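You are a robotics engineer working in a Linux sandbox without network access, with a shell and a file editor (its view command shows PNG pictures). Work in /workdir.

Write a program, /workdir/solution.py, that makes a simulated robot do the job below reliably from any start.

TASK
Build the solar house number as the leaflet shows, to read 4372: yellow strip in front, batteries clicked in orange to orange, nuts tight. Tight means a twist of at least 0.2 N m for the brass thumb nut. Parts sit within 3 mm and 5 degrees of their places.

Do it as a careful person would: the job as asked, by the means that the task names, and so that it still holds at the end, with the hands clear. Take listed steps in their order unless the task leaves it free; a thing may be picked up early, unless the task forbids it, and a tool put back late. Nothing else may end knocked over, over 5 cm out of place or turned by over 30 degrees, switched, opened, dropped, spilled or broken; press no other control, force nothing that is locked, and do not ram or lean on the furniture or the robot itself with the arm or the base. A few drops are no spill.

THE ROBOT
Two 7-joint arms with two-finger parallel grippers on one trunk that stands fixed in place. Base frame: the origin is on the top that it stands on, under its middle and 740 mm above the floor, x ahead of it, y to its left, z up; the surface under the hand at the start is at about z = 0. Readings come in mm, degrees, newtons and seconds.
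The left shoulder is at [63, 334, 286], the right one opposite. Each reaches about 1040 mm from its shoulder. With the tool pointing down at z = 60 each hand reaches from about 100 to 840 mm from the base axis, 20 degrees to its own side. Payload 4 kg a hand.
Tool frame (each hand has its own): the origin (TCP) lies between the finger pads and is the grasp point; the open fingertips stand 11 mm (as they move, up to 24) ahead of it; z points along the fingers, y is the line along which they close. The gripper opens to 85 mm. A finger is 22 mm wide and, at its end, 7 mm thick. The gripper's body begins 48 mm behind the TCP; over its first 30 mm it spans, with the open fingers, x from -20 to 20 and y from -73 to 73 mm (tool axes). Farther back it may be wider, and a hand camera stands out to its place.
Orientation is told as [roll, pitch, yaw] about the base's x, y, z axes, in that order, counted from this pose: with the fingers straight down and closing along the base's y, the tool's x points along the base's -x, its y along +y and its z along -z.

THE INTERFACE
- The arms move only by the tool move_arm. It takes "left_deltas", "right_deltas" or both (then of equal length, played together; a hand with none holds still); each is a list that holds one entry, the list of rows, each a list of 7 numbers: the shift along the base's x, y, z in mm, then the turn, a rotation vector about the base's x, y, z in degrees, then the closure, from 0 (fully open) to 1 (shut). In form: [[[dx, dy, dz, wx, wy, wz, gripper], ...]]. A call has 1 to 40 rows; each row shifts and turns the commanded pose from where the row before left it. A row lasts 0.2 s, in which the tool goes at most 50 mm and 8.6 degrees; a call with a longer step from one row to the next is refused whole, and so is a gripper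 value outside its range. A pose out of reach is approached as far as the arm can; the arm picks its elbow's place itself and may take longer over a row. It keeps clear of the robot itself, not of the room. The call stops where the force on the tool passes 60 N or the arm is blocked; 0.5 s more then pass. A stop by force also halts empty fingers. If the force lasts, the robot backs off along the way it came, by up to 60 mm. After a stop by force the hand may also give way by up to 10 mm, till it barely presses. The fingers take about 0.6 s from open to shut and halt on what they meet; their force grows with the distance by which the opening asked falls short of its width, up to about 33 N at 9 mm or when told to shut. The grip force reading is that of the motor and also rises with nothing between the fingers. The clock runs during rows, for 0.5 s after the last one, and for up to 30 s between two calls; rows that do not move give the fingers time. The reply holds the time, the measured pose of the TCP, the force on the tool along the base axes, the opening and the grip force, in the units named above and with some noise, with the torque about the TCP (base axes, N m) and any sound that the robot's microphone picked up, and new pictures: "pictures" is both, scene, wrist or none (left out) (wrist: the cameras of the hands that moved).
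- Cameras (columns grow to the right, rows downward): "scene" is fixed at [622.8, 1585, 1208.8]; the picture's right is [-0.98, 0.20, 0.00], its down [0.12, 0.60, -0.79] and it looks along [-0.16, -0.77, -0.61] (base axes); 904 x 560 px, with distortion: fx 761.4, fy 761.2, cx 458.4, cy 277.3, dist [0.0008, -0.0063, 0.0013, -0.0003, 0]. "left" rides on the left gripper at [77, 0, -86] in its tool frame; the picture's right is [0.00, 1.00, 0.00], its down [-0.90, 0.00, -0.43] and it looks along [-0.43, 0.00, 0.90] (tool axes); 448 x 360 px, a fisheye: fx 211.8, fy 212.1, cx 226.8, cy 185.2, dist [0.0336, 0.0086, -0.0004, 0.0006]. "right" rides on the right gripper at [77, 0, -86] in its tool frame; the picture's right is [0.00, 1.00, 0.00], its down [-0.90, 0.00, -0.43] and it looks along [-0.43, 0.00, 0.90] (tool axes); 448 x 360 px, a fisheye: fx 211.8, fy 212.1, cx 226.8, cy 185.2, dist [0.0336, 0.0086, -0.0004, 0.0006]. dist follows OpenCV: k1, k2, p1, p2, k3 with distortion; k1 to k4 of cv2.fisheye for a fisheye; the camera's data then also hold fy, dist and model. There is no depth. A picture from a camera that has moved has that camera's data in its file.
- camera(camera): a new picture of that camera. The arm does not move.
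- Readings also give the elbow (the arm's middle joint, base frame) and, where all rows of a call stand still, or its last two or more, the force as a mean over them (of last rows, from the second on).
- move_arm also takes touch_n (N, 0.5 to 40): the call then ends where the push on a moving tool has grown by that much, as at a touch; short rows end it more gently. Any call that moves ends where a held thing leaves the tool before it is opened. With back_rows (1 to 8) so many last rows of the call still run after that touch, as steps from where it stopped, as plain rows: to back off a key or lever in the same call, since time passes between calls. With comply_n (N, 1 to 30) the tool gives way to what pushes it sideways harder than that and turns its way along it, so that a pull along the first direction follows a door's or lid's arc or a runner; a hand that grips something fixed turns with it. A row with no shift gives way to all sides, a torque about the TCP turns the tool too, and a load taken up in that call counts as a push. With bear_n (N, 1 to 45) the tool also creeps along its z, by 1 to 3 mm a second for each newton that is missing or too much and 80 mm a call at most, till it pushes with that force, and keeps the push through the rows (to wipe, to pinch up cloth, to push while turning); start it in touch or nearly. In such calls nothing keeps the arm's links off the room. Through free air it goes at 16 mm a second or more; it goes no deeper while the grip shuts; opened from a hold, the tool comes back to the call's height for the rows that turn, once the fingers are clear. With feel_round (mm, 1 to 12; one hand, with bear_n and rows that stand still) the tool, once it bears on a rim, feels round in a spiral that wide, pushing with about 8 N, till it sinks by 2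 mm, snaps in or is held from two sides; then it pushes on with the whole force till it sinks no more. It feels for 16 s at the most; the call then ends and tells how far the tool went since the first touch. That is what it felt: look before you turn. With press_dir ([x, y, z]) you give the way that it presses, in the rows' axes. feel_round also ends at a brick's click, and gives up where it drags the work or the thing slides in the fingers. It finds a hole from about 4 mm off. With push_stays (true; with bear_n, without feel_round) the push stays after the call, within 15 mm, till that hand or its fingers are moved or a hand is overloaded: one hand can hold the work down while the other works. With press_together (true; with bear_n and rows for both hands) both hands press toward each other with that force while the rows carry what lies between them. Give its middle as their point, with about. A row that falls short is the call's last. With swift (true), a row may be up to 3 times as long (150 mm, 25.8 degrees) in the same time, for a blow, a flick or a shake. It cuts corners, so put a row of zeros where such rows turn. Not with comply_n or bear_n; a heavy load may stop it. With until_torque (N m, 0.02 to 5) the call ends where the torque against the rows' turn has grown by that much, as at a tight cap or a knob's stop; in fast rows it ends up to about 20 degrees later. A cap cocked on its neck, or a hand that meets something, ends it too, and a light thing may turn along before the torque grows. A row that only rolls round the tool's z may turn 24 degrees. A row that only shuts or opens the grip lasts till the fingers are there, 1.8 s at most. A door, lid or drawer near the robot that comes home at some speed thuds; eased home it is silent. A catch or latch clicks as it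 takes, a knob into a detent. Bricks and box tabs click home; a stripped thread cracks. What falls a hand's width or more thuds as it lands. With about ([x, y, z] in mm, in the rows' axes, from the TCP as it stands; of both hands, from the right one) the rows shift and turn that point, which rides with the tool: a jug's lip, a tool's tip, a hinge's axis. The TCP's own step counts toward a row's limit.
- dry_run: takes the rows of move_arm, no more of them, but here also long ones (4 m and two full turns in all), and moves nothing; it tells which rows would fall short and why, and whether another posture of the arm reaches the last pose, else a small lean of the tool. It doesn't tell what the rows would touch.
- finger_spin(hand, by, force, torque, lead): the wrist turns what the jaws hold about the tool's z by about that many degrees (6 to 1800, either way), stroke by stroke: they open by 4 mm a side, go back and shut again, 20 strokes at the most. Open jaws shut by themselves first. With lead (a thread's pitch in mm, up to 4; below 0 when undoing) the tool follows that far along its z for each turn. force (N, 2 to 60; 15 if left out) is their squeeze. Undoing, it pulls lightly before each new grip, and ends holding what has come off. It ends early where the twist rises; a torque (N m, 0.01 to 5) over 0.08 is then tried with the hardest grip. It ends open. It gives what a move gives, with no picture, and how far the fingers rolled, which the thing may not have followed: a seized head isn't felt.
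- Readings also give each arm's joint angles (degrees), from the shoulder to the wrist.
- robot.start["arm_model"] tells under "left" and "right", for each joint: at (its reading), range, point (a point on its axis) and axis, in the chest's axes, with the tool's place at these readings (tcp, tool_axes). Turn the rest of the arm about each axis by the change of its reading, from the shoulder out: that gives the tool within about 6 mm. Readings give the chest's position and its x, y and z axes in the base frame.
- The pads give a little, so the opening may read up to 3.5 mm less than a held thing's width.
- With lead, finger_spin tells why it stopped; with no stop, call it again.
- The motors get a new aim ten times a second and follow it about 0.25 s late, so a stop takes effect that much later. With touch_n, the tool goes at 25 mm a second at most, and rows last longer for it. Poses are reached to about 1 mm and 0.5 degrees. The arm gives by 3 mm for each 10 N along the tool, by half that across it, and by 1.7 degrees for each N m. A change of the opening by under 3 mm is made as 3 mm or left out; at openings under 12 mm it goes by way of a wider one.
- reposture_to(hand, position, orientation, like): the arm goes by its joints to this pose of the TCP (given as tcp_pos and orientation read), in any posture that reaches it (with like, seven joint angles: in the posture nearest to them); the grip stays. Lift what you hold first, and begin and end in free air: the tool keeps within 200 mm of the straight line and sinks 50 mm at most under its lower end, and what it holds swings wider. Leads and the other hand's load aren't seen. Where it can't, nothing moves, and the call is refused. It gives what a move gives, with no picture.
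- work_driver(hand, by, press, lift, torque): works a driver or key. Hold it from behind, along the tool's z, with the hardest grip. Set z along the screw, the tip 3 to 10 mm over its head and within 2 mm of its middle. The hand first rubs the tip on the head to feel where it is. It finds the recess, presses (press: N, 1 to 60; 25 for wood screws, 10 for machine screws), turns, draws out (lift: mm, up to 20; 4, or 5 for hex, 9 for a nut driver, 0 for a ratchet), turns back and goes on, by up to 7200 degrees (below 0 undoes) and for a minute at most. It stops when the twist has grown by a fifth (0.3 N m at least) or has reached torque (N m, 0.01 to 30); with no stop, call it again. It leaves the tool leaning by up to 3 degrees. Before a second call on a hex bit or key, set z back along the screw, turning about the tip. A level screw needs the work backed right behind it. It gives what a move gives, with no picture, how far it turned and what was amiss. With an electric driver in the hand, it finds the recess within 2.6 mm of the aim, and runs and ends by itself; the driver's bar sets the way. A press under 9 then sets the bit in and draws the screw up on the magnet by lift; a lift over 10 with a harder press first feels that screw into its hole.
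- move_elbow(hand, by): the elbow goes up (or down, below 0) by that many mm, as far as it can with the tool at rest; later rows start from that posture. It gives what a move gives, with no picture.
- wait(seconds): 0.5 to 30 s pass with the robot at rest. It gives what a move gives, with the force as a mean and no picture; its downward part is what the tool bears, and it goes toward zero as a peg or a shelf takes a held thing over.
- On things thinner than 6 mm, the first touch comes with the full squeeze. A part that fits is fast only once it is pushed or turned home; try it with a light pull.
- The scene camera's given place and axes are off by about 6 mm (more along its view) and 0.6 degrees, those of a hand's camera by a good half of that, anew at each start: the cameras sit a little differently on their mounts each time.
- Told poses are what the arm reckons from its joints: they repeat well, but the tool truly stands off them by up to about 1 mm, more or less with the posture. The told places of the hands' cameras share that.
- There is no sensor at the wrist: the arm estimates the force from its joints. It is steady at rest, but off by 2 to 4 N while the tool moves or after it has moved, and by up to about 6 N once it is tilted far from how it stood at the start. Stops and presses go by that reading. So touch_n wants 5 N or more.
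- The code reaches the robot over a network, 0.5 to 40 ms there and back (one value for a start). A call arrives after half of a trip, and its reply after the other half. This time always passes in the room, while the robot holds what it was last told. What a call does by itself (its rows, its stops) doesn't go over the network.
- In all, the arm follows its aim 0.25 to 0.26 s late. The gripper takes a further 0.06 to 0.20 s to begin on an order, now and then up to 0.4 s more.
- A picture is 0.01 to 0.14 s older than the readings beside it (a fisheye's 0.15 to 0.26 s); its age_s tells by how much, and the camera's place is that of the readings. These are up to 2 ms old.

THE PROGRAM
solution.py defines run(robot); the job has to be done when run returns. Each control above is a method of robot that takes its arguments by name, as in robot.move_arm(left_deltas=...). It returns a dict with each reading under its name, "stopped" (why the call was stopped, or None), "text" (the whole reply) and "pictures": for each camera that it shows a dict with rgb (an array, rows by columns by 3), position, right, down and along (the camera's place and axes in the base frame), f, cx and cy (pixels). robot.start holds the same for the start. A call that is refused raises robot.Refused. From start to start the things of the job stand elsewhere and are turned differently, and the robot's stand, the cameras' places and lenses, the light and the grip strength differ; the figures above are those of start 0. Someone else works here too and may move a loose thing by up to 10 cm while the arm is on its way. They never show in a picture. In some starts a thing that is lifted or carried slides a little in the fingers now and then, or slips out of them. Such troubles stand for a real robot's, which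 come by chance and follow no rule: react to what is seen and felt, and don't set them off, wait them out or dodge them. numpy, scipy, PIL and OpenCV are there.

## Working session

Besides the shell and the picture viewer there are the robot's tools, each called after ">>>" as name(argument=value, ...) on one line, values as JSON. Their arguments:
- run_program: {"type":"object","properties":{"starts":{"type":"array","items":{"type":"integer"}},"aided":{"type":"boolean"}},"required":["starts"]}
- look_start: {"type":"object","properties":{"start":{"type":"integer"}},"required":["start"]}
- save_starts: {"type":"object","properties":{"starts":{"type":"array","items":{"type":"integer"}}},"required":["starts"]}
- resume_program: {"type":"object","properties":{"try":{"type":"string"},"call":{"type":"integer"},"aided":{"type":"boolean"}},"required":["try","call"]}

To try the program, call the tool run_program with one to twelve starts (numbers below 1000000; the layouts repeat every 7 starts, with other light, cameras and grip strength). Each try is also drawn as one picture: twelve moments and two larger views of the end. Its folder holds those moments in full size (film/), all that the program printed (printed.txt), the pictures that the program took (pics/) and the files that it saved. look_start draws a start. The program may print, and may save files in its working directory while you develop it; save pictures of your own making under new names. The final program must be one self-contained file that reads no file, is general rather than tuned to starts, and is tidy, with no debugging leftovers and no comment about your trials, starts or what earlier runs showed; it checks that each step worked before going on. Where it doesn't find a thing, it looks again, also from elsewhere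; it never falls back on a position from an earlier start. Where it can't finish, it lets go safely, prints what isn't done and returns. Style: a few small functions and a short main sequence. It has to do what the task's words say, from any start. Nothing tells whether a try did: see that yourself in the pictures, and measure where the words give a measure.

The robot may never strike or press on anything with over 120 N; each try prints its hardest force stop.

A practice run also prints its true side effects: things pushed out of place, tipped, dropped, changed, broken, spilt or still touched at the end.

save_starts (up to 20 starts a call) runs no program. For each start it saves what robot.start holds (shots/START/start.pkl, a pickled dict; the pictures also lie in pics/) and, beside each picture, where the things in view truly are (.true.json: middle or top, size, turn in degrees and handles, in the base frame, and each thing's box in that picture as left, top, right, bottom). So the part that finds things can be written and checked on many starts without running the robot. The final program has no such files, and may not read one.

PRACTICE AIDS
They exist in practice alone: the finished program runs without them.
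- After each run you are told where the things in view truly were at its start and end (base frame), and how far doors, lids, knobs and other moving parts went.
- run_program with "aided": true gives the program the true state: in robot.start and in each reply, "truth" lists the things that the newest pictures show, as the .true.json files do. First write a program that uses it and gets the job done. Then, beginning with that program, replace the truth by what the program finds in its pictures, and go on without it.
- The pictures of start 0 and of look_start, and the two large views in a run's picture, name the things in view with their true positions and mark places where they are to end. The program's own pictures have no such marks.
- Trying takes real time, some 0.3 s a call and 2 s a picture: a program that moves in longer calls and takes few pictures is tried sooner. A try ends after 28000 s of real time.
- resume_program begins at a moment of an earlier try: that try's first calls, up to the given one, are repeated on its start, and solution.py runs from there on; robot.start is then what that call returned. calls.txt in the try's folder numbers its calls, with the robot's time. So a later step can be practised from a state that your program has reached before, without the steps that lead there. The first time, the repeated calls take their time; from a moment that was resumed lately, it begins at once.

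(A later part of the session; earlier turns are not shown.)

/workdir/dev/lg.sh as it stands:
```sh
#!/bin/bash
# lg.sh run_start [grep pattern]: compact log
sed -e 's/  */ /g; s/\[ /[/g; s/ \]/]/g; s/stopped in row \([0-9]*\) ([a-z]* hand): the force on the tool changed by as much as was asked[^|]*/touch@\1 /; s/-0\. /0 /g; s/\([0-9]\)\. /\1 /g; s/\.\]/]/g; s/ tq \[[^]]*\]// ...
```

>>> run_program(starts=[56,57,58,59,60,61,62,63,64,66,67,69])

```text
start 56: the program ran to its end; ended at 894 s after 342 calls; force stops 0; side effects: none; picture: runs/033_start56/film.png
truly, at the start (base frame, mm): house number frame middle [395.0, 189.0, 65.0], turned -132.0 degrees; number four tile middle [659.0, 382.0, 53.0], turned -119.0 degrees; number three tile middle [545.0, 403.0, 53.0], turned -119.0 degrees; number seven tile middle [699.0, 452.0, 53.0], turned -119.0 degrees; number two tile middle [622.0, 539.0, 53.0], turned -119.0 degrees; lamp rail middle [260.0, 303.0, 11.0], turned -137.0 degrees; solar panel hood middle [186.0, -129.0, 12.0], turned -129.0 degrees; solar light battery middle [166.0, 15.0, 13.0], turned -55.0 degrees; solar light battery middle [132.0, -10.0, 13.0], turned 125.0 degrees; solar light battery middle [97.0, -34.0, 13.0], turned -55.0 degrees; brass thumb nut middle [50.0, 100.0, 8.0], turned -116.0 degrees; brass thumb nut middle [33.0, -153.0, 8.0], turned -134.0 degrees; number five tile middle [583.0, 471.0, 53.0], turned -119.0 degrees; grooved tile rack middle [632.0, 444.0, 11.0], turned -119.0 degrees; leaflet middle [581.0, 19.0, 133.0], turned -134.0 degrees; cell rest middle [132.0, -10.0, 4.0], turned -145.0 degrees
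truly, at the end (base frame, mm): house number frame middle [395.0, 190.0, 65.0], turned -132.0 degrees; number four tile middle [463.0, 266.0, 59.0], turned -132.0 degrees; number three tile middle [418.0, 215.0, 59.0], turned -133.0 degrees; number seven tile middle [372.0, 164.0, 59.0], turned -132.0 degrees; number two tile middle [325.0, 114.0, 59.0], turned -132.0 degrees; lamp rail middle [392.0, 190.0, 117.0], turned -132.0 degrees; solar panel hood middle [394.0, 190.0, 129.0], turned -132.0 degrees; brass thumb nut middle [294.0, 78.0, 131.0], turned 167.0 degrees; brass thumb nut middle [496.0, 301.0, 131.0], turned -81.0 degrees; wall plug box middle [219.0, -431.0, 20.0], turned -128.0 degrees

start 57: the program ran to its end; ended at 1006 s after 383 calls; force stops 0; side effects: none; picture: runs/033_start57/film.png
truly, at the start (base frame, mm): house number frame middle [365.0, 244.0, 65.0], turned -134.0 degrees; number four tile middle [468.0, 540.0, 53.0], turned -150.0 degrees; number three tile middle [381.0, 617.0, 53.0], turned -150.0 degrees; number seven tile middle [538.0, 580.0, 53.0], turned -150.0 degrees; number two tile middle [516.0, 695.0, 53.0], turned -150.0 degrees; lamp rail middle [262.0, 361.0, 11.0], turned -128.0 degrees; solar panel hood middle [126.0, -31.0, 12.0], turned -144.0 degrees; solar light battery middle [135.0, 179.0, 13.0], turned -33.0 degrees; solar light battery middle [113.0, 144.0, 13.0], turned 147.0 degrees; solar light battery middle [90.0, 109.0, 13.0], turned -33.0 degrees; brass thumb nut middle [1.0, 106.0, 8.0], turned -107.0 degrees; brass thumb nut middle [-91.0, 75.0, 8.0], turned -109.0 degrees; leaflet middle [579.0, 106.0, 133.0], turned -114.0 degrees; number five tile middle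 [448.0, 656.0, 53.0], turned -150.0 degrees; grooved tile rack middle [476.0, 608.0, 11.0], turned -150.0 degrees; cell rest middle [113.0, 144.0, 4.0], turned -123.0 degrees
truly, at the end (base frame, mm): house number frame middle [365.0, 244.0, 65.0], turned -134.0 degrees; number four tile middle [436.0, 318.0, 59.0], turned -133.0 degrees; number three tile middle [389.0, 269.0, 59.0], turned -134.0 degrees; number seven tile middle [342.0, 220.0, 59.0], turned -134.0 degrees; number two tile middle [294.0, 170.0, 59.0], turned -134.0 degrees; lamp rail middle [366.0, 245.0, 117.0], turned -134.0 degrees; solar panel hood middle [366.0, 245.0, 129.0], turned -134.0 degrees; brass thumb nut middle [469.0, 353.0, 131.0], turned 171.0 degrees; brass thumb nut middle [262.0, 135.0, 131.0], turned 78.0 degrees; wall plug box middle [219.0, -361.0, 20.0], turned -128.0 degrees

start 58: the program ran to its end; ended at 1732 s after 602 calls; force stops 0; side effects: none; picture: runs/033_start58/film.png
truly, at the start (base frame, mm): house number frame middle [250.0, 48.0, 65.0], turned -72.0 degrees; number four tile middle [337.0, 372.0, 53.0], turned -91.0 degrees; number three tile middle [226.0, 336.0, 53.0], turned -91.0 degrees; number seven tile middle [338.0, 452.0, 53.0], turned -91.0 degrees; number two tile middle [228.0, 492.0, 53.0], turned -91.0 degrees; lamp rail middle [108.0, 58.0, 11.0], turned -92.0 degrees; solar panel hood middle [278.0, -310.0, 12.0], turned -87.0 degrees; solar light battery middle [0.0, -156.0, 13.0], turned 19.0 degrees; solar light battery middle [14.0, -196.0, 13.0], turned -161.0 degrees; solar light battery middle [28.0, -235.0, 13.0], turned 19.0 degrees; brass thumb nut middle [124.0, -264.0, 8.0],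 turned -116.0 degrees; brass thumb nut middle [6.0, -393.0, 8.0], turned -109.0 degrees; leaflet middle [531.0, 50.0, 133.0], turned -88.0 degrees; number five tile middle [227.0, 414.0, 53.0], turned -91.0 degrees; grooved tile rack middle [283.0, 413.0, 11.0], turned -91.0 degrees
truly, at the end (base frame, mm): house number frame middle [250.0, 48.0, 65.0], turned -72.0 degrees; number four tile middle [217.0, 145.0, 59.0], turned -72.0 degrees; number three tile middle [239.0, 81.0, 59.0], turned -72.0 degrees; number seven tile middle [261.0, 16.0, 59.0], turned -72.0 degrees; number two tile middle [282.0, -50.0, 59.0], turned -72.0 degrees; lamp rail middle [249.0, 46.0, 117.0], turned -71.0 degrees; solar panel hood middle [250.0, 47.0, 129.0], turned -72.0 degrees; brass thumb nut middle [203.0, 190.0, 131.0], turned -33.0 degrees; brass thumb nut middle [297.0, -94.0, 131.0], turned 132.0 degrees

start 59: the program ran to its end; ended at 1105 s after 424 calls; force stops 0; side effects: none; picture: runs/033_start59/film.png
truly, at the start (base frame, mm): house number frame middle [301.0, 294.0, 65.0], turned -89.0 degrees; number four tile middle [314.0, 611.0, 53.0], turned -105.0 degrees; number three tile middle [198.0, 604.0, 53.0], turned -105.0 degrees; number seven tile middle [335.0, 688.0, 53.0], turned -105.0 degrees; number two tile middle [239.0, 754.0, 53.0], turned -105.0 degrees; lamp rail middle [176.0, 300.0, 11.0], turned -97.0 degrees; solar panel hood middle [349.0, -108.0, 12.0], turned -108.0 degrees; solar light battery middle [112.0, 78.0, 13.0], turned 33.0 degrees; solar light battery middle [135.0, 43.0, 13.0], turned -147.0 degrees; solar light battery middle [158.0, 7.0, 13.0], turned 33.0 degrees; brass thumb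 nut middle [140.0, -104.0, 8.0], turned -104.0 degrees; brass thumb nut middle [225.0, -186.0, 8.0], turned -69.0 degrees; leaflet middle [545.0, 413.0, 133.0], turned -107.0 degrees; number five tile middle [218.0, 679.0, 53.0], turned -105.0 degrees; grooved tile rack middle [272.0, 664.0, 11.0], turned -105.0 degrees; cell rest middle [135.0, 43.0, 4.0], turned -57.0 degrees
truly, at the end (base frame, mm): house number frame middle [301.0, 294.0, 65.0], turned -89.0 degrees; number four tile middle [298.0, 397.0, 59.0], turned -89.0 degrees; number three tile middle [300.0, 329.0, 59.0], turned -89.0 degrees; number seven tile middle [301.0, 261.0, 59.0], turned -89.0 degrees; number two tile middle [304.0, 192.0, 59.0], turned -89.0 degrees; lamp rail middle [301.0, 295.0, 117.0], turned -89.0 degrees; solar panel hood middle [302.0, 295.0, 129.0], turned -89.0 degrees; brass thumb nut middle [298.0, 444.0, 131.0], turned 42.0 degrees; brass thumb nut middle [305.0, 144.0, 131.0], turned -110.0 degrees

start 60: the program ran to its end; ended at 1366 s after 501 calls; force stops 0; side effects: none; picture: runs/033_start60/film.png
truly, at the start (base frame, mm): house number frame middle [258.0, -32.0, 65.0], turned -83.0 degrees; number four tile middle [340.0, 306.0, 53.0], turned -64.0 degrees; number three tile middle [258.0, 223.0, 53.0], turned -64.0 degrees; number seven tile middle [305.0, 378.0, 53.0], turned -64.0 degrees; number two tile middle [189.0, 363.0, 53.0], turned -64.0 degrees; lamp rail middle [122.0, -38.0, 11.0], turned -102.0 degrees; solar panel hood middle [363.0, -407.0, 12.0], turned -113.0 degrees; solar light battery middle [185.0, -269.0, 13.0], turned -12.0 degrees; solar light battery middle [176.0, -310.0, 13.0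], turned 168.0 degrees; solar light battery middle [168.0, -351.0, 13.0], turned -12.0 degrees; brass thumb nut middle [109.0, -456.0, 8.0], turned -108.0 degrees; brass thumb nut middle [207.0, -479.0, 8.0], turned -67.0 degrees; leaflet middle [526.0, -11.0, 133.0], turned -95.0 degrees; cell rest middle [176.0, -310.0, 4.0], turned -102.0 degrees; number five tile middle [224.0, 293.0, 53.0], turned -64.0 degrees
truly, at the end (base frame, mm): house number frame middle [258.0, -32.0, 65.0], turned -83.0 degrees; number four tile middle [245.0, 69.0, 59.0], turned -83.0 degrees; number three tile middle [254.0, 2.0, 59.0], turned -83.0 degrees; number seven tile middle [262.0, -65.0, 59.0], turned -83.0 degrees; number two tile middle [270.0, -133.0, 59.0], turned -83.0 degrees; lamp rail middle [258.0, -32.0, 117.0], turned -83.0 degrees; solar panel hood middle [258.0, -31.0, 129.0], turned -83.0 degrees; brass thumb nut middle [240.0, 117.0, 131.0], turned -94.0 degrees; brass thumb nut middle [276.0, -181.0, 131.0], turned -54.0 degrees

start 61: the program ran to its end; ended at 1004 s after 386 calls; force stops 0; side effects: none; picture: runs/033_start61/film.png
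truly, at the start (base frame, mm): house number frame middle [339.0, 297.0, 65.0], turned -103.0 degrees; number four tile middle [224.0, 618.0, 53.0], turned -61.0 degrees; number three tile middle [147.0, 531.0, 53.0], turned -61.0 degrees; number seven tile middle [185.0, 687.0, 53.0], turned -61.0 degrees; number two tile middle [70.0, 667.0, 53.0], turned -61.0 degrees; lamp rail middle [200.0, 294.0, 11.0], turned -96.0 degrees; solar panel hood middle [314.0, -109.0, 12.0], turned -85.0 degrees; solar light battery middle [143.0, 69.0, 13.0], turned -15.0 degrees; solar light battery middle [132.0, 28.0, 13.0], turned 165.0 degrees; solar light battery middle [121.0, -13.0, 13.0], turned -15.0 degrees; brass thumb nut middle [174.0, -103.0, 8.0], turned -109.0 degrees; brass thumb nut middle [242.0, -108.0, 8.0], turned -98.0 degrees; cell rest middle [132.0, 28.0, 4.0], turned -105.0 degrees; number five tile middle [109.0, 599.0, 53.0], turned -61.0 degrees; grooved tile rack middle [157.0, 626.0, 11.0], turned -61.0 degrees; leaflet middle [622.0, 347.0, 133.0], turned -93.0 degrees
truly, at the end (base frame, mm): house number frame middle [339.0, 297.0, 65.0], turned -104.0 degrees; number four tile middle [363.0, 397.0, 59.0], turned -103.0 degrees; number three tile middle [347.0, 331.0, 59.0], turned -104.0 degrees; number seven tile middle [330.0, 264.0, 59.0], turned -103.0 degrees; number two tile middle [315.0, 198.0, 59.0], turned -104.0 degrees; lamp rail middle [338.0, 297.0, 117.0], turned -104.0 degrees; solar panel hood middle [340.0, 298.0, 129.0], turned -104.0 degrees; brass thumb nut middle [304.0, 151.0, 131.0], turned -81.0 degrees; brass thumb nut middle [374.0, 443.0, 131.0], turned -112.0 degrees; number five tile middle [109.0, 599.0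, 53.0], turned -61.0 degrees

start 62: the program ran to its end; ended at 932 s after 368 calls; force stops 0; side effects: none; picture: runs/033_start62/film.png
truly, at the start (base frame, mm): house number frame middle [340.0, 304.0, 65.0], turned -95.0 degrees; number four tile middle [257.0, 584.0, 53.0], turned -89.0 degrees; number three tile middle [148.0, 544.0, 53.0], turned -89.0 degrees; number seven tile middle [255.0, 664.0, 53.0], turned -89.0 degrees; number two tile middle [144.0, 700.0, 53.0], turned -89.0 degrees; lamp rail middle [195.0, 316.0, 11.0], turned -73.0 degrees; solar panel hood middle [379.0, -105.0, 12.0], turned -79.0 degrees; solar light battery middle [113.0, 73.0, 13.0], turned 9.0 degrees; solar light battery middle [120.0, 32.0, 13.0], turned -171.0 degrees; solar light battery middle [126.0, -10.0, 13.0], turned 9.0 degrees; brass thumb nut middle [262.0, -87.0, 8.0], turned -66.0 degrees; brass thumb nut middle [150.0, -129.0, 8.0], turned -104.0 degrees; number five tile middle [146.0, 622.0, 53.0], turned -89.0 degrees; grooved tile rack middle [202.0, 623.0, 11.0], turned -89.0 degrees; cell rest middle [120.0, 32.0, 4.0], turned -81.0 degrees
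truly, at the end (base frame, mm): house number frame middle [340.0, 304.0, 65.0], turned -95.0 degrees; number four tile middle [348.0, 405.0, 59.0], turned -95.0 degrees; number three tile middle [342.0, 338.0, 59.0], turned -95.0 degrees; number seven tile middle [337.0, 270.0, 59.0], turned -95.0 degrees; number two tile middle [331.0, 202.0, 59.0], turned -95.0 degrees; lamp rail middle [339.0, 305.0, 117.0], turned -94.0 degrees; solar panel hood middle [339.0, 304.0, 129.0], turned -95.0 degrees; brass thumb nut middle [352.0, 453.0, 131.0], turned -10.0 degrees; brass thumb nut middle [327.0, 154.0, 131.0], turned -73.0 degrees; number five tile middle [146.0, 622.0, 53.0], turned -89.0 degrees

start 63: the program ran to its end; ended at 702 s after 249 calls; force stops 0; side effects: none; picture: runs/033_start63/film.png
truly, at the start (base frame, mm): house number frame middle [395.0, 189.0, 65.0], turned -132.0 degrees; number four tile middle [659.0, 382.0, 53.0], turned -119.0 degrees; number three tile middle [545.0, 403.0, 53.0], turned -119.0 degrees; number seven tile middle [699.0, 452.0, 53.0], turned -119.0 degrees; number two tile middle [622.0, 539.0, 53.0], turned -119.0 degrees; lamp rail middle [260.0, 303.0, 11.0], turned -137.0 degrees; solar panel hood middle [186.0, -129.0, 12.0], turned -129.0 degrees; solar light battery middle [166.0, 15.0, 13.0], turned -55.0 degrees; solar light battery middle [132.0, -10.0, 13.0], turned 125.0 degrees; solar light battery middle [97.0, -34.0, 13.0], turned -55.0 degrees; brass thumb nut middle [50.0, 100.0, 8.0], turned -116.0 degrees; brass thumb nut middle [33.0, -153.0, 8.0], turned -134.0 degrees; number five tile middle [583.0, 471.0, 53.0], turned -119.0 degrees; leaflet middle [581.0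, 19.0, 133.0], turned -134.0 degrees; grooved tile rack middle [632.0, 444.0, 11.0], turned -119.0 degrees; cell rest middle [132.0, -10.0, 4.0], turned -145.0 degrees
truly, at the end (base frame, mm): house number frame middle [395.0, 189.0, 65.0], turned -132.0 degrees; number four tile middle [659.0, 382.0, 53.0], turned -119.0 degrees; number three tile middle [545.0, 403.0, 53.0], turned -119.0 degrees; number seven tile middle [699.0, 452.0, 53.0], turned -119.0 degrees; number two tile middle [622.0, 539.0, 53.0], turned -119.0 degrees; lamp rail middle [260.0, 303.0, 11.0], turned -137.0 degrees; solar panel hood middle [186.0, -129.0, 12.0], turned -129.0 degrees; solar light battery middle [166.0, 15.0, 13.0], turned -55.0 degrees; solar light battery middle [132.0, -10.0, 13.0], turned 125.0 degrees; solar light battery middle [97.0, -34.0, 13.0], turned -55.0 degrees; brass thumb nut middle [50.0, 100.0, 8.0], turned -116.0 degrees; brass thumb nut middle [33.0, -153.0, 8.0], turned -134.0 degrees; wall plug box middle [219.0, -431.0, 20.0], turned -128.0 degrees
Not done: tile 4, tile 3, tile 7, tile 2, rail, battery 1, battery 2, battery 3, hood, nut 1, nut 2 (no loose tile was found)

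start 64: the program ran to its end; ended at 1099 s after 413 calls; force stops 0; side effects: none; picture: runs/033_start64/film.png
truly, at the start (base frame, mm): house number frame middle [365.0, 244.0, 65.0], turned -134.0 degrees; number four tile middle [468.0, 540.0, 53.0], turned -150.0 degrees; number three tile middle [381.0, 617.0, 53.0], turned -150.0 degrees; number seven tile middle [538.0, 580.0, 53.0], turned -150.0 degrees; number two tile middle [516.0, 695.0, 53.0], turned -150.0 degrees; lamp rail middle [262.0, 361.0, 11.0], turned -128.0 degrees; solar panel hood middle [126.0, -31.0, 12.0], turned -144.0 degrees; solar light battery middle [135.0, 179.0, 13.0], turned -33.0 degrees; solar light battery middle [113.0, 144.0, 13.0], turned 147.0 degrees; solar light battery middle [90.0, 109.0, 13.0], turned -33.0 degrees; brass thumb nut middle [1.0, 106.0, 8.0], turned -107.0 degrees; brass thumb nut middle [-91.0, 75.0, 8.0], turned -109.0 degrees; number five tile middle [448.0, 656.0, 53.0], turned -150.0 degrees; leaflet middle [579.0, 106.0, 133.0], turned -114.0 degrees; grooved tile rack middle [476.0, 608.0, 11.0], turned -150.0 degrees; cell rest middle [113.0, 144.0, 4.0], turned -123.0 degrees
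truly, at the end (base frame, mm): house number frame middle [365.0, 244.0, 65.0], turned -134.0 degrees; number four tile middle [436.0, 318.0, 59.0], turned -133.0 degrees; number three tile middle [388.0, 269.0, 59.0], turned -133.0 degrees; number seven tile middle [341.0, 219.0, 59.0], turned -134.0 degrees; number two tile middle [294.0, 170.0, 59.0], turned -134.0 degrees; lamp rail middle [366.0, 245.0, 117.0], turned -134.0 degrees; solar panel hood middle [365.0, 246.0, 129.0], turned -134.0 degrees; brass thumb nut middle [469.0, 353.0, 131.0], turned -140.0 degrees; brass thumb nut middle [261.0, 136.0, 131.0], turned -172.0 degrees; wall plug box middle [219.0, -361.0, 20.0], turned -128.0 degrees

start 66: the program ran to its end; ended at 328 s after 178 calls; force stops 1, the hardest at 60 N; side effects: sign cell0 is still touched; picture: runs/033_start66/film.png
truly, at the start (base frame, mm): house number frame middle [301.0, 294.0, 65.0], turned -89.0 degrees; number four tile middle [314.0, 611.0, 53.0], turned -105.0 degrees; number three tile middle [198.0, 604.0, 53.0], turned -105.0 degrees; number seven tile middle [335.0, 688.0, 53.0], turned -105.0 degrees; number two tile middle [239.0, 754.0, 53.0], turned -105.0 degrees; lamp rail middle [176.0, 300.0, 11.0], turned -97.0 degrees; solar panel hood middle [349.0, -108.0, 12.0], turned -108.0 degrees; solar light battery middle [112.0, 78.0, 13.0], turned 33.0 degrees; solar light battery middle [135.0, 43.0, 13.0], turned -147.0 degrees; solar light battery middle [158.0, 7.0, 13.0], turned 33.0 degrees; brass thumb nut middle [140.0, -104.0, 8.0], turned -104.0 degrees; brass thumb nut middle [225.0, -186.0, 8.0], turned -69.0 degrees; number five tile middle [218.0, 679.0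, 53.0], turned -105.0 degrees; grooved tile rack middle [272.0, 664.0, 11.0], turned -105.0 degrees; cell rest middle [135.0, 43.0, 4.0], turned -57.0 degrees
truly, at the end (base frame, mm): house number frame middle [301.0, 294.0, 65.0], turned -89.0 degrees; number four tile middle [299.0, 397.0, 59.0], turned -89.0 degrees; number three tile middle [300.0, 328.0, 59.0], turned -89.0 degrees; number seven tile middle [301.0, 259.0, 59.0], turned -88.0 degrees; number two tile middle [303.0, 192.0, 59.0], turned -89.0 degrees; lamp rail middle [174.0, 121.0, 66.0], turned 37.0 degrees; solar panel hood middle [349.0, -108.0, 12.0], turned -108.0 degrees; solar light battery middle [110.0, 81.0, 82.0], turned 34.0 degrees; solar light battery middle [135.0, 42.0, 13.0], turned -147.0 degrees; solar light battery middle [158.0, 7.0, 13.0], turned 33.0 degrees; brass thumb nut middle [140.0, -104.0, 8.0], turned -104.0 degrees; brass thumb nut middle [225.0, -186.0, 8.0], turned -69.0 degrees; cell rest middle [135.0, 42.0, 4.0], turned -57.0 degrees
Not done: battery 1, battery 2, battery 3, hood, nut 1, nut 2 (the frame was not found again)

start 67: the program ran to its end; ended at 1111 s after 400 calls; force stops 0; side effects: none; picture: runs/033_start67/film.png
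truly, at the start (base frame, mm): house number frame middle [258.0, -32.0, 65.0], turned -83.0 degrees; number four tile middle [340.0, 306.0, 53.0], turned -64.0 degrees; number three tile middle [258.0, 224.0, 53.0], turned -64.0 degrees; number seven tile middle [304.0, 378.0, 53.0], turned -64.0 degrees; number two tile middle [189.0, 363.0, 53.0], turned -64.0 degrees; lamp rail middle [122.0, -38.0, 11.0], turned -102.0 degrees; solar panel hood middle [363.0, -407.0, 12.0], turned -113.0 degrees; solar light battery middle [185.0, -269.0, 13.0], turned -12.0 degrees; solar light battery middle [176.0, -310.0, 13.0], turned 168.0 degrees; solar light battery middle [168.0, -351.0, 13.0], turned -12.0 degrees; brass thumb nut middle [109.0, -456.0, 8.0], turned -107.0 degrees; brass thumb nut middle [208.0, -479.0, 8.0], turned -67.0 degrees; leaflet middle [526.0, -11.0, 133.0], turned -95.0 degrees; cell rest middle [176.0, -310.0, 4.0], turned -102.0 degrees; wall plug box middle [610.0, -600.0, 20.0], turned -83.0 degrees
truly, at the end (base frame, mm): house number frame middle [257.0, -32.0, 65.0], turned -83.0 degrees; number four tile middle [245.0, 70.0, 59.0], turned -83.0 degrees; number three tile middle [253.0, 1.0, 59.0], turned -83.0 degrees; number seven tile middle [261.0, -66.0, 59.0], turned -83.0 degrees; lamp rail middle [257.0, -31.0, 117.0], turned -83.0 degrees; solar panel hood middle [256.0, -32.0, 129.0], turned -83.0 degrees; solar light battery middle [250.0, 35.0, 124.0], turned -83.0 degrees; solar light battery middle [258.0, -31.0, 124.0], turned -83.0 degrees; brass thumb nut middle [240.0, 117.0, 131.0], turned -34.0 degrees

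start 69: the program ran to its end; ended at 889 s after 344 calls; force stops 0; side effects: none; picture: runs/033_start69/film.png
truly, at the start (base frame, mm): house number frame middle [340.0, 304.0, 65.0], turned -95.0 degrees; number four tile middle [257.0, 585.0, 53.0], turned -89.0 degrees; number three tile middle [148.0, 544.0, 53.0], turned -89.0 degrees; number seven tile middle [255.0, 665.0, 53.0], turned -89.0 degrees; number two tile middle [144.0, 700.0, 53.0], turned -89.0 degrees; lamp rail middle [195.0, 316.0, 11.0], turned -73.0 degrees; solar panel hood middle [379.0, -105.0, 12.0], turned -78.0 degrees; solar light battery middle [113.0, 73.0, 13.0], turned 9.0 degrees; solar light battery middle [120.0, 32.0, 13.0], turned -171.0 degrees; solar light battery middle [126.0, -10.0, 13.0], turned 9.0 degrees; brass thumb nut middle [262.0, -87.0, 8.0], turned -66.0 degrees; brass thumb nut middle [150.0, -129.0, 8.0], turned -104.0 degrees; leaflet middle [618.0, 450.0, 133.0], turned -82.0 degrees; cell rest middle [120.0, 32.0, 4.0], turned -81.0 degrees; grooved tile rack middle [201.0, 623.0, 11.0], turned -89.0 degrees; number five tile middle [146.0, 622.0, 53.0], turned -89.0 degrees
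truly, at the end (base frame, mm): house number frame middle [340.0, 304.0, 65.0], turned -95.0 degrees; number four tile middle [348.0, 406.0, 59.0], turned -95.0 degrees; number three tile middle [342.0, 337.0, 59.0], turned -95.0 degrees; number seven tile middle [337.0, 270.0, 59.0], turned -95.0 degrees; number two tile middle [331.0, 202.0, 59.0], turned -95.0 degrees; lamp rail middle [339.0, 305.0, 117.0], turned -95.0 degrees; solar panel hood middle [339.0, 305.0, 129.0], turned -95.0 degrees; brass thumb nut middle [328.0, 154.0, 131.0], turned 166.0 degrees; number five tile middle [146.0, 622.0, 53.0], turned -89.0 degrees
```

```bash
cd /workdir; for s in 56 57 58 59 60 61 62 63 64 66 67 69; do echo "--- $s"; grep -E "SETBACK|REFUSED|SLID" runs/033_start$s/log.txt | cut -c1-130; done; dev/lg.sh 033_start63 "spot|fit" 330 | head -30
```

```text
--- 56
[112 t193] SETBACK the rail is no longer where it was
--- 57
[35 t86] SETBACK the tile slipped out of the fingers
--- 58
[140 t272] SETBACK the arm was held up
[141 t273] SETBACK the rail slipped out of the fingers
[500 t1303] SETBACK the nut slipped out of the fingers
--- 59
[225 t419] SLID [ 1.6  0.1 -0.   0.  -0.1  0. ] 
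[231 t425] SETBACK the battery slipped out of the fingers
[287 t526] SETBACK the hood slipped out of the fingers
[330 t651] SLID [-0.1  0.5  3.7  0.2 -0.5  0.7] 
--- 60
[256 t446] SETBACK the hood is no longer where it was
[295 t526] SLID [ 0.6  0.1  2.7  0.8  1.3 -0.1] 
--- 61
[263 t481] SETBACK the hood is no longer where it was
--- 62
[162 t301] SLID [-1.5 -0.1  1.8  0.  -1.2  0. ] 
[180 t326] SETBACK the battery did not click in
[181 t327] SLID [-1.5 -0.   0.  -0.   0.  -0. ] 
--- 63
[162 t440] SETBACK no free way for the arm
[162 t440] SETBACK no free way for the arm
[231 t632] SETBACK no free way for the arm
[231 t632] SETBACK no free way for the arm
[231 t632] SETBACK no free way for the arm
[231 t632] SETBACK no free way for the arm
--- 64
[136 t263] SETBACK the rail is no longer where it was
[208 t433] SLID [-0.9 -0.1  1.2 -0.  -2.  -0. ] 
--- 66
[144 t262] SLID [-1.3  0.   1.5 -0.  -4.1 -0. ] 
[162 t301] SETBACK the battery did not click in
[178 t328] SETBACK the arm was held up
--- 67
[193 t355] SLID [ 0.4  0.  -0.5  0.  -1.9 -0. ] 
[284 t535] SETBACK the fingers missed the nut
--- 69
[22 t44] spot frame [([395.0, 190.0, 64.0], -132, 0, None, 'new')] cpu 3
[22 t44] fit v1 frame 0.96 d[-0.2 -0.8 0 0 0 0] ; cam -1.00 d[0.7 -1.3 -1.8 0.1 0.1 -0.2] ; cam -1.00 d[0.6 2.7 2.5 0.2 0.2 -0.3] 
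[22 t44] spot leaflet [([580.0, 19.0, 132.0], -134, 0, None, 'new')] cpu 1
[22 t44] spot hood [([186.0, -129.0, 12.0], -129, 0, None, 'new')] cpu 1
[22 t44] spot rail [] cpu 1
[22 t44] fit v1 frame 0.95 d[0 0 0 0 0 -0] ; hood 0.98 d[-0.1 0 0 0 0 -0] ; cam -1.00 d[0 0 0 0 0 -0] ; cam -1.00 d[0 0.1 0 0 0 0] 
[22 t44] spot tile [] cpu 1
[22 t44] spot battery [([132.0, -9.0, 13.0], 126, 0, None, 'new'), ([98.0, -35.0, 13.0], -54, 0, None, 'new'), ([166.0, 14.0, 13.0], -55, 0, None, 'new')] cpu 2
[22 t44] spot nut [([51.0, 100.0, 8.0], 117, 0, None, 'new'), ([33.0, -152.0, 8.0], -126, 0, None, 'new')] cpu 1
[39 t97] spot tile [9, 10, 11, 12] [([529.0, 398.0, 63.0], -119, 0, '3', 'new')] cpu 8
[50 t130] spot tile [13, 14, 15, 16] [([529.0, 398.0, 63.0], -119, 0, '3', '')] cpu 5
[62 t158] spot tile [17, 18, 19, 20] [([529.0, 398.0, 63.0], -119, 0, '3', '')] cpu 6
[73 t188] spot tile [21, 22, 23, 24] [] cpu 7
[84 t219] spot tile [25, 26, 27, 28] [] cpu 7
[96 t250] spot tile [29, 30, 31, 32] [] cpu 5
[109 t279] spot tile [33, 34, 35, 36] [] cpu 5
[124 t318] spot tile [37, 38, 39, 40] [] cpu 7
[141 t378] spot tile [41, 42, 43, 44] [] cpu 5
[157 t423] spot tile [45, 46, 47, 48] [] cpu 5
[176 t485] spot tile [49, 50, 51, 52] [] cpu 5
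[187 t515] spot tile [53, 54, 55, 56] [] cpu 7
[196 t538] spot tile [57, 58, 59, 60] [] cpu 7
[217 t594] spot tile [61, 62, 63, 64] [] cpu 5
[231 t632] spot tile [65, 66, 67] [] cpu 5
[246 t692] spot tile [68, 69, 70, 71] [] cpu 4
```

```bash
cd /workdir; dev/lg.sh 033_start66 . 260 | awk '/===== rail/{p=1} p' | head -70
```

```text
[103 t192] ===== rail
[103 t192] pick rail right lean 10 [79 36 0 78 -1 56 5]
[104 t194] route left [20 5 -10 124 2 50 -124] -> [-110 9 0 74 0 97 0] c 30 vias 0 cpu 0.1
[107 t202] route right [-106 9 5 74 -1 97 1] -> [79 36 0 78 -1 56 5] c 30 vias 0 cpu 0.1
[112 t214] fit v25 rail 0.97 d[0.1 0.1 0 0 0 -0] 
[114 t217] fit v26 rail 0.94 d[-0.2 -0.3 0 0 0 0] 
[117 t222] route right [77 36 -3 77 1 56 4] -> [75 36 0 78 -3 56 18] c 30 vias 0 cpu 0.1
[119 t224] fit v27 rail 0.89 d[0.2 0 0.3 0.2 -0.2 0] 
[119 t224] fit v27 frame 0.58 d[1 1.3 0 0 0 0.3] 
[122 t228] fit v28 rail 0.96 d[0 0 0 0 0 -0] 
[126 t232] reply right [301.6 243.6 130.2] f [-3.5, -1.5, 2.1] w 50.4 | touch@5 | 
[126 t232] touch 10 height 0.27 aside before [0.67 -0.46] after [-0.43 0.34] f [-3.5 -1.5 2.1]
[128 t234] ===== battery 1
[128 t234] pick battery right lean 10 [77 25 0 96 -8 66 139]
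[129 t236] route right [63 41 -4 68 -2 62 27] -> [77 25 0 96 -8 66 139] c 30 vias 0 cpu 0.1
[132 t243] fit v29 battery 0.94 d[-1 -0.2 0 0 0 -0.1] 
[134 t245] fit v30 battery 0.82 d[0.2 0.7 0 0 0 0.9] 
[137 t251] route right [75 26 -4 95 -6 66 138] -> [69 60 0 28 -4 83 23] c 30 vias 1 cpu 0.1
[141 t260] fit v31 battery 0.85 d[0.1 0.1 0 0 0 0] 
[141 t260] fit v31 frame 0.75 d[-0.2 0.6 0 0 0 0.2] ; rail 0.96 d[0.1 0 -0.1 0 0 0] 
[144 t262] fit v32 battery 0.53 d[0 0 0 0 0 0] 
[144 t262] SLID [-1.3 0 1.5 0 -4.1 -0] 
[144 t262] fit v32 frame 0.76 d[0.5 0.3 0 0 0 0.1] ; rail 0.91 d[0.1 -0.2 -0.2 0 0 0.1] 
[147 t268] reply right [299.5 359.4 155] f [-1.8, -0.2, 2.7] w 13.6 | touch@9 | 
[148 t269] reply right [299.8 359.6 154.7] f [-1.7, 0.4, 1.9] w 13.6 | touch@6 | 
[148 t269] touch 9 height 7.24 aside before [0.27 -0.13] after [-0.03 0.47] f [-1.7 0.4 1.9]
[149 t283] reply right [299.5 358 149.4] f [-2.3, -1.3, 2.1] w 13.6 | stopped in row 3 (right hand): it sank and bears again, or is held from two sides; the commanded pose is now t | the right tool went since the first touch: [-0.2, -1.7, -5.5]
[154 t290] reply right [300.6 365.1 160.9] f [-3.3, -1.6, 3.5] w 0.0 | touch@15 | 
[155 t293] reply right [301.1 365.4 160.8] f [-2.6, -1.8, 3.7] w 0.0 | touch@12 | 
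[155 t293] touch 38 height 4.18 aside before [0.8 0.17] after [1.3 0.07] f [-2.6 -1.8 3.7]
[162 t301] SETBACK the battery did not click in
[163 t302] fit v34 battery 0.63 d[-1.2 -0.2 0 0 0 -0] 
[163 t302] fit v34 frame 0.00 d[0.1 -3.3 0 0 0 0.1] ; rail 0.00 d[0 0 0 0 0 0] 
[163 t302] route right [67 56 -4 39 -3 73 24] -> [67 42 0 40 0 98 18] c 30 vias 0 cpu 0.1
[165 t305] route right [67 42 -1 40 1 98 17] -> [75 41 0 49 18 88 9] c 30 vias 0 cpu 0.1
[167 t308] route right [76 41 1 49 18 88 8] -> [77 35 0 53 0 92 7] c 30 vias 0 cpu 0.1
[169 t311] route right [76 36 -2 52 1 92 6] -> [48 18 0 80 0 82 -8] c 30 vias 0 cpu 0.1
[171 t314] route right [48 18 0 80 0 82 -9] -> [76 50 0 34 -3 79 54] c 30 vias 0 cpu 0.1
[174 t319] route right [75 50 -2 34 -1 78 53] -> [75 27 0 93 -10 71 142] c 30 vias 1 cpu 0.2
[178 t328] reply right [113.2 83 96.9] f [-1.3, -0.7, 1.4] w 13.6 | stopped in row 4 (right hand): the force on the tool passed its limit at 60 N (the readings are from after the | stops so far: 1, the hardest at 60 N
[178 t328] SETBACK the arm was held up
```

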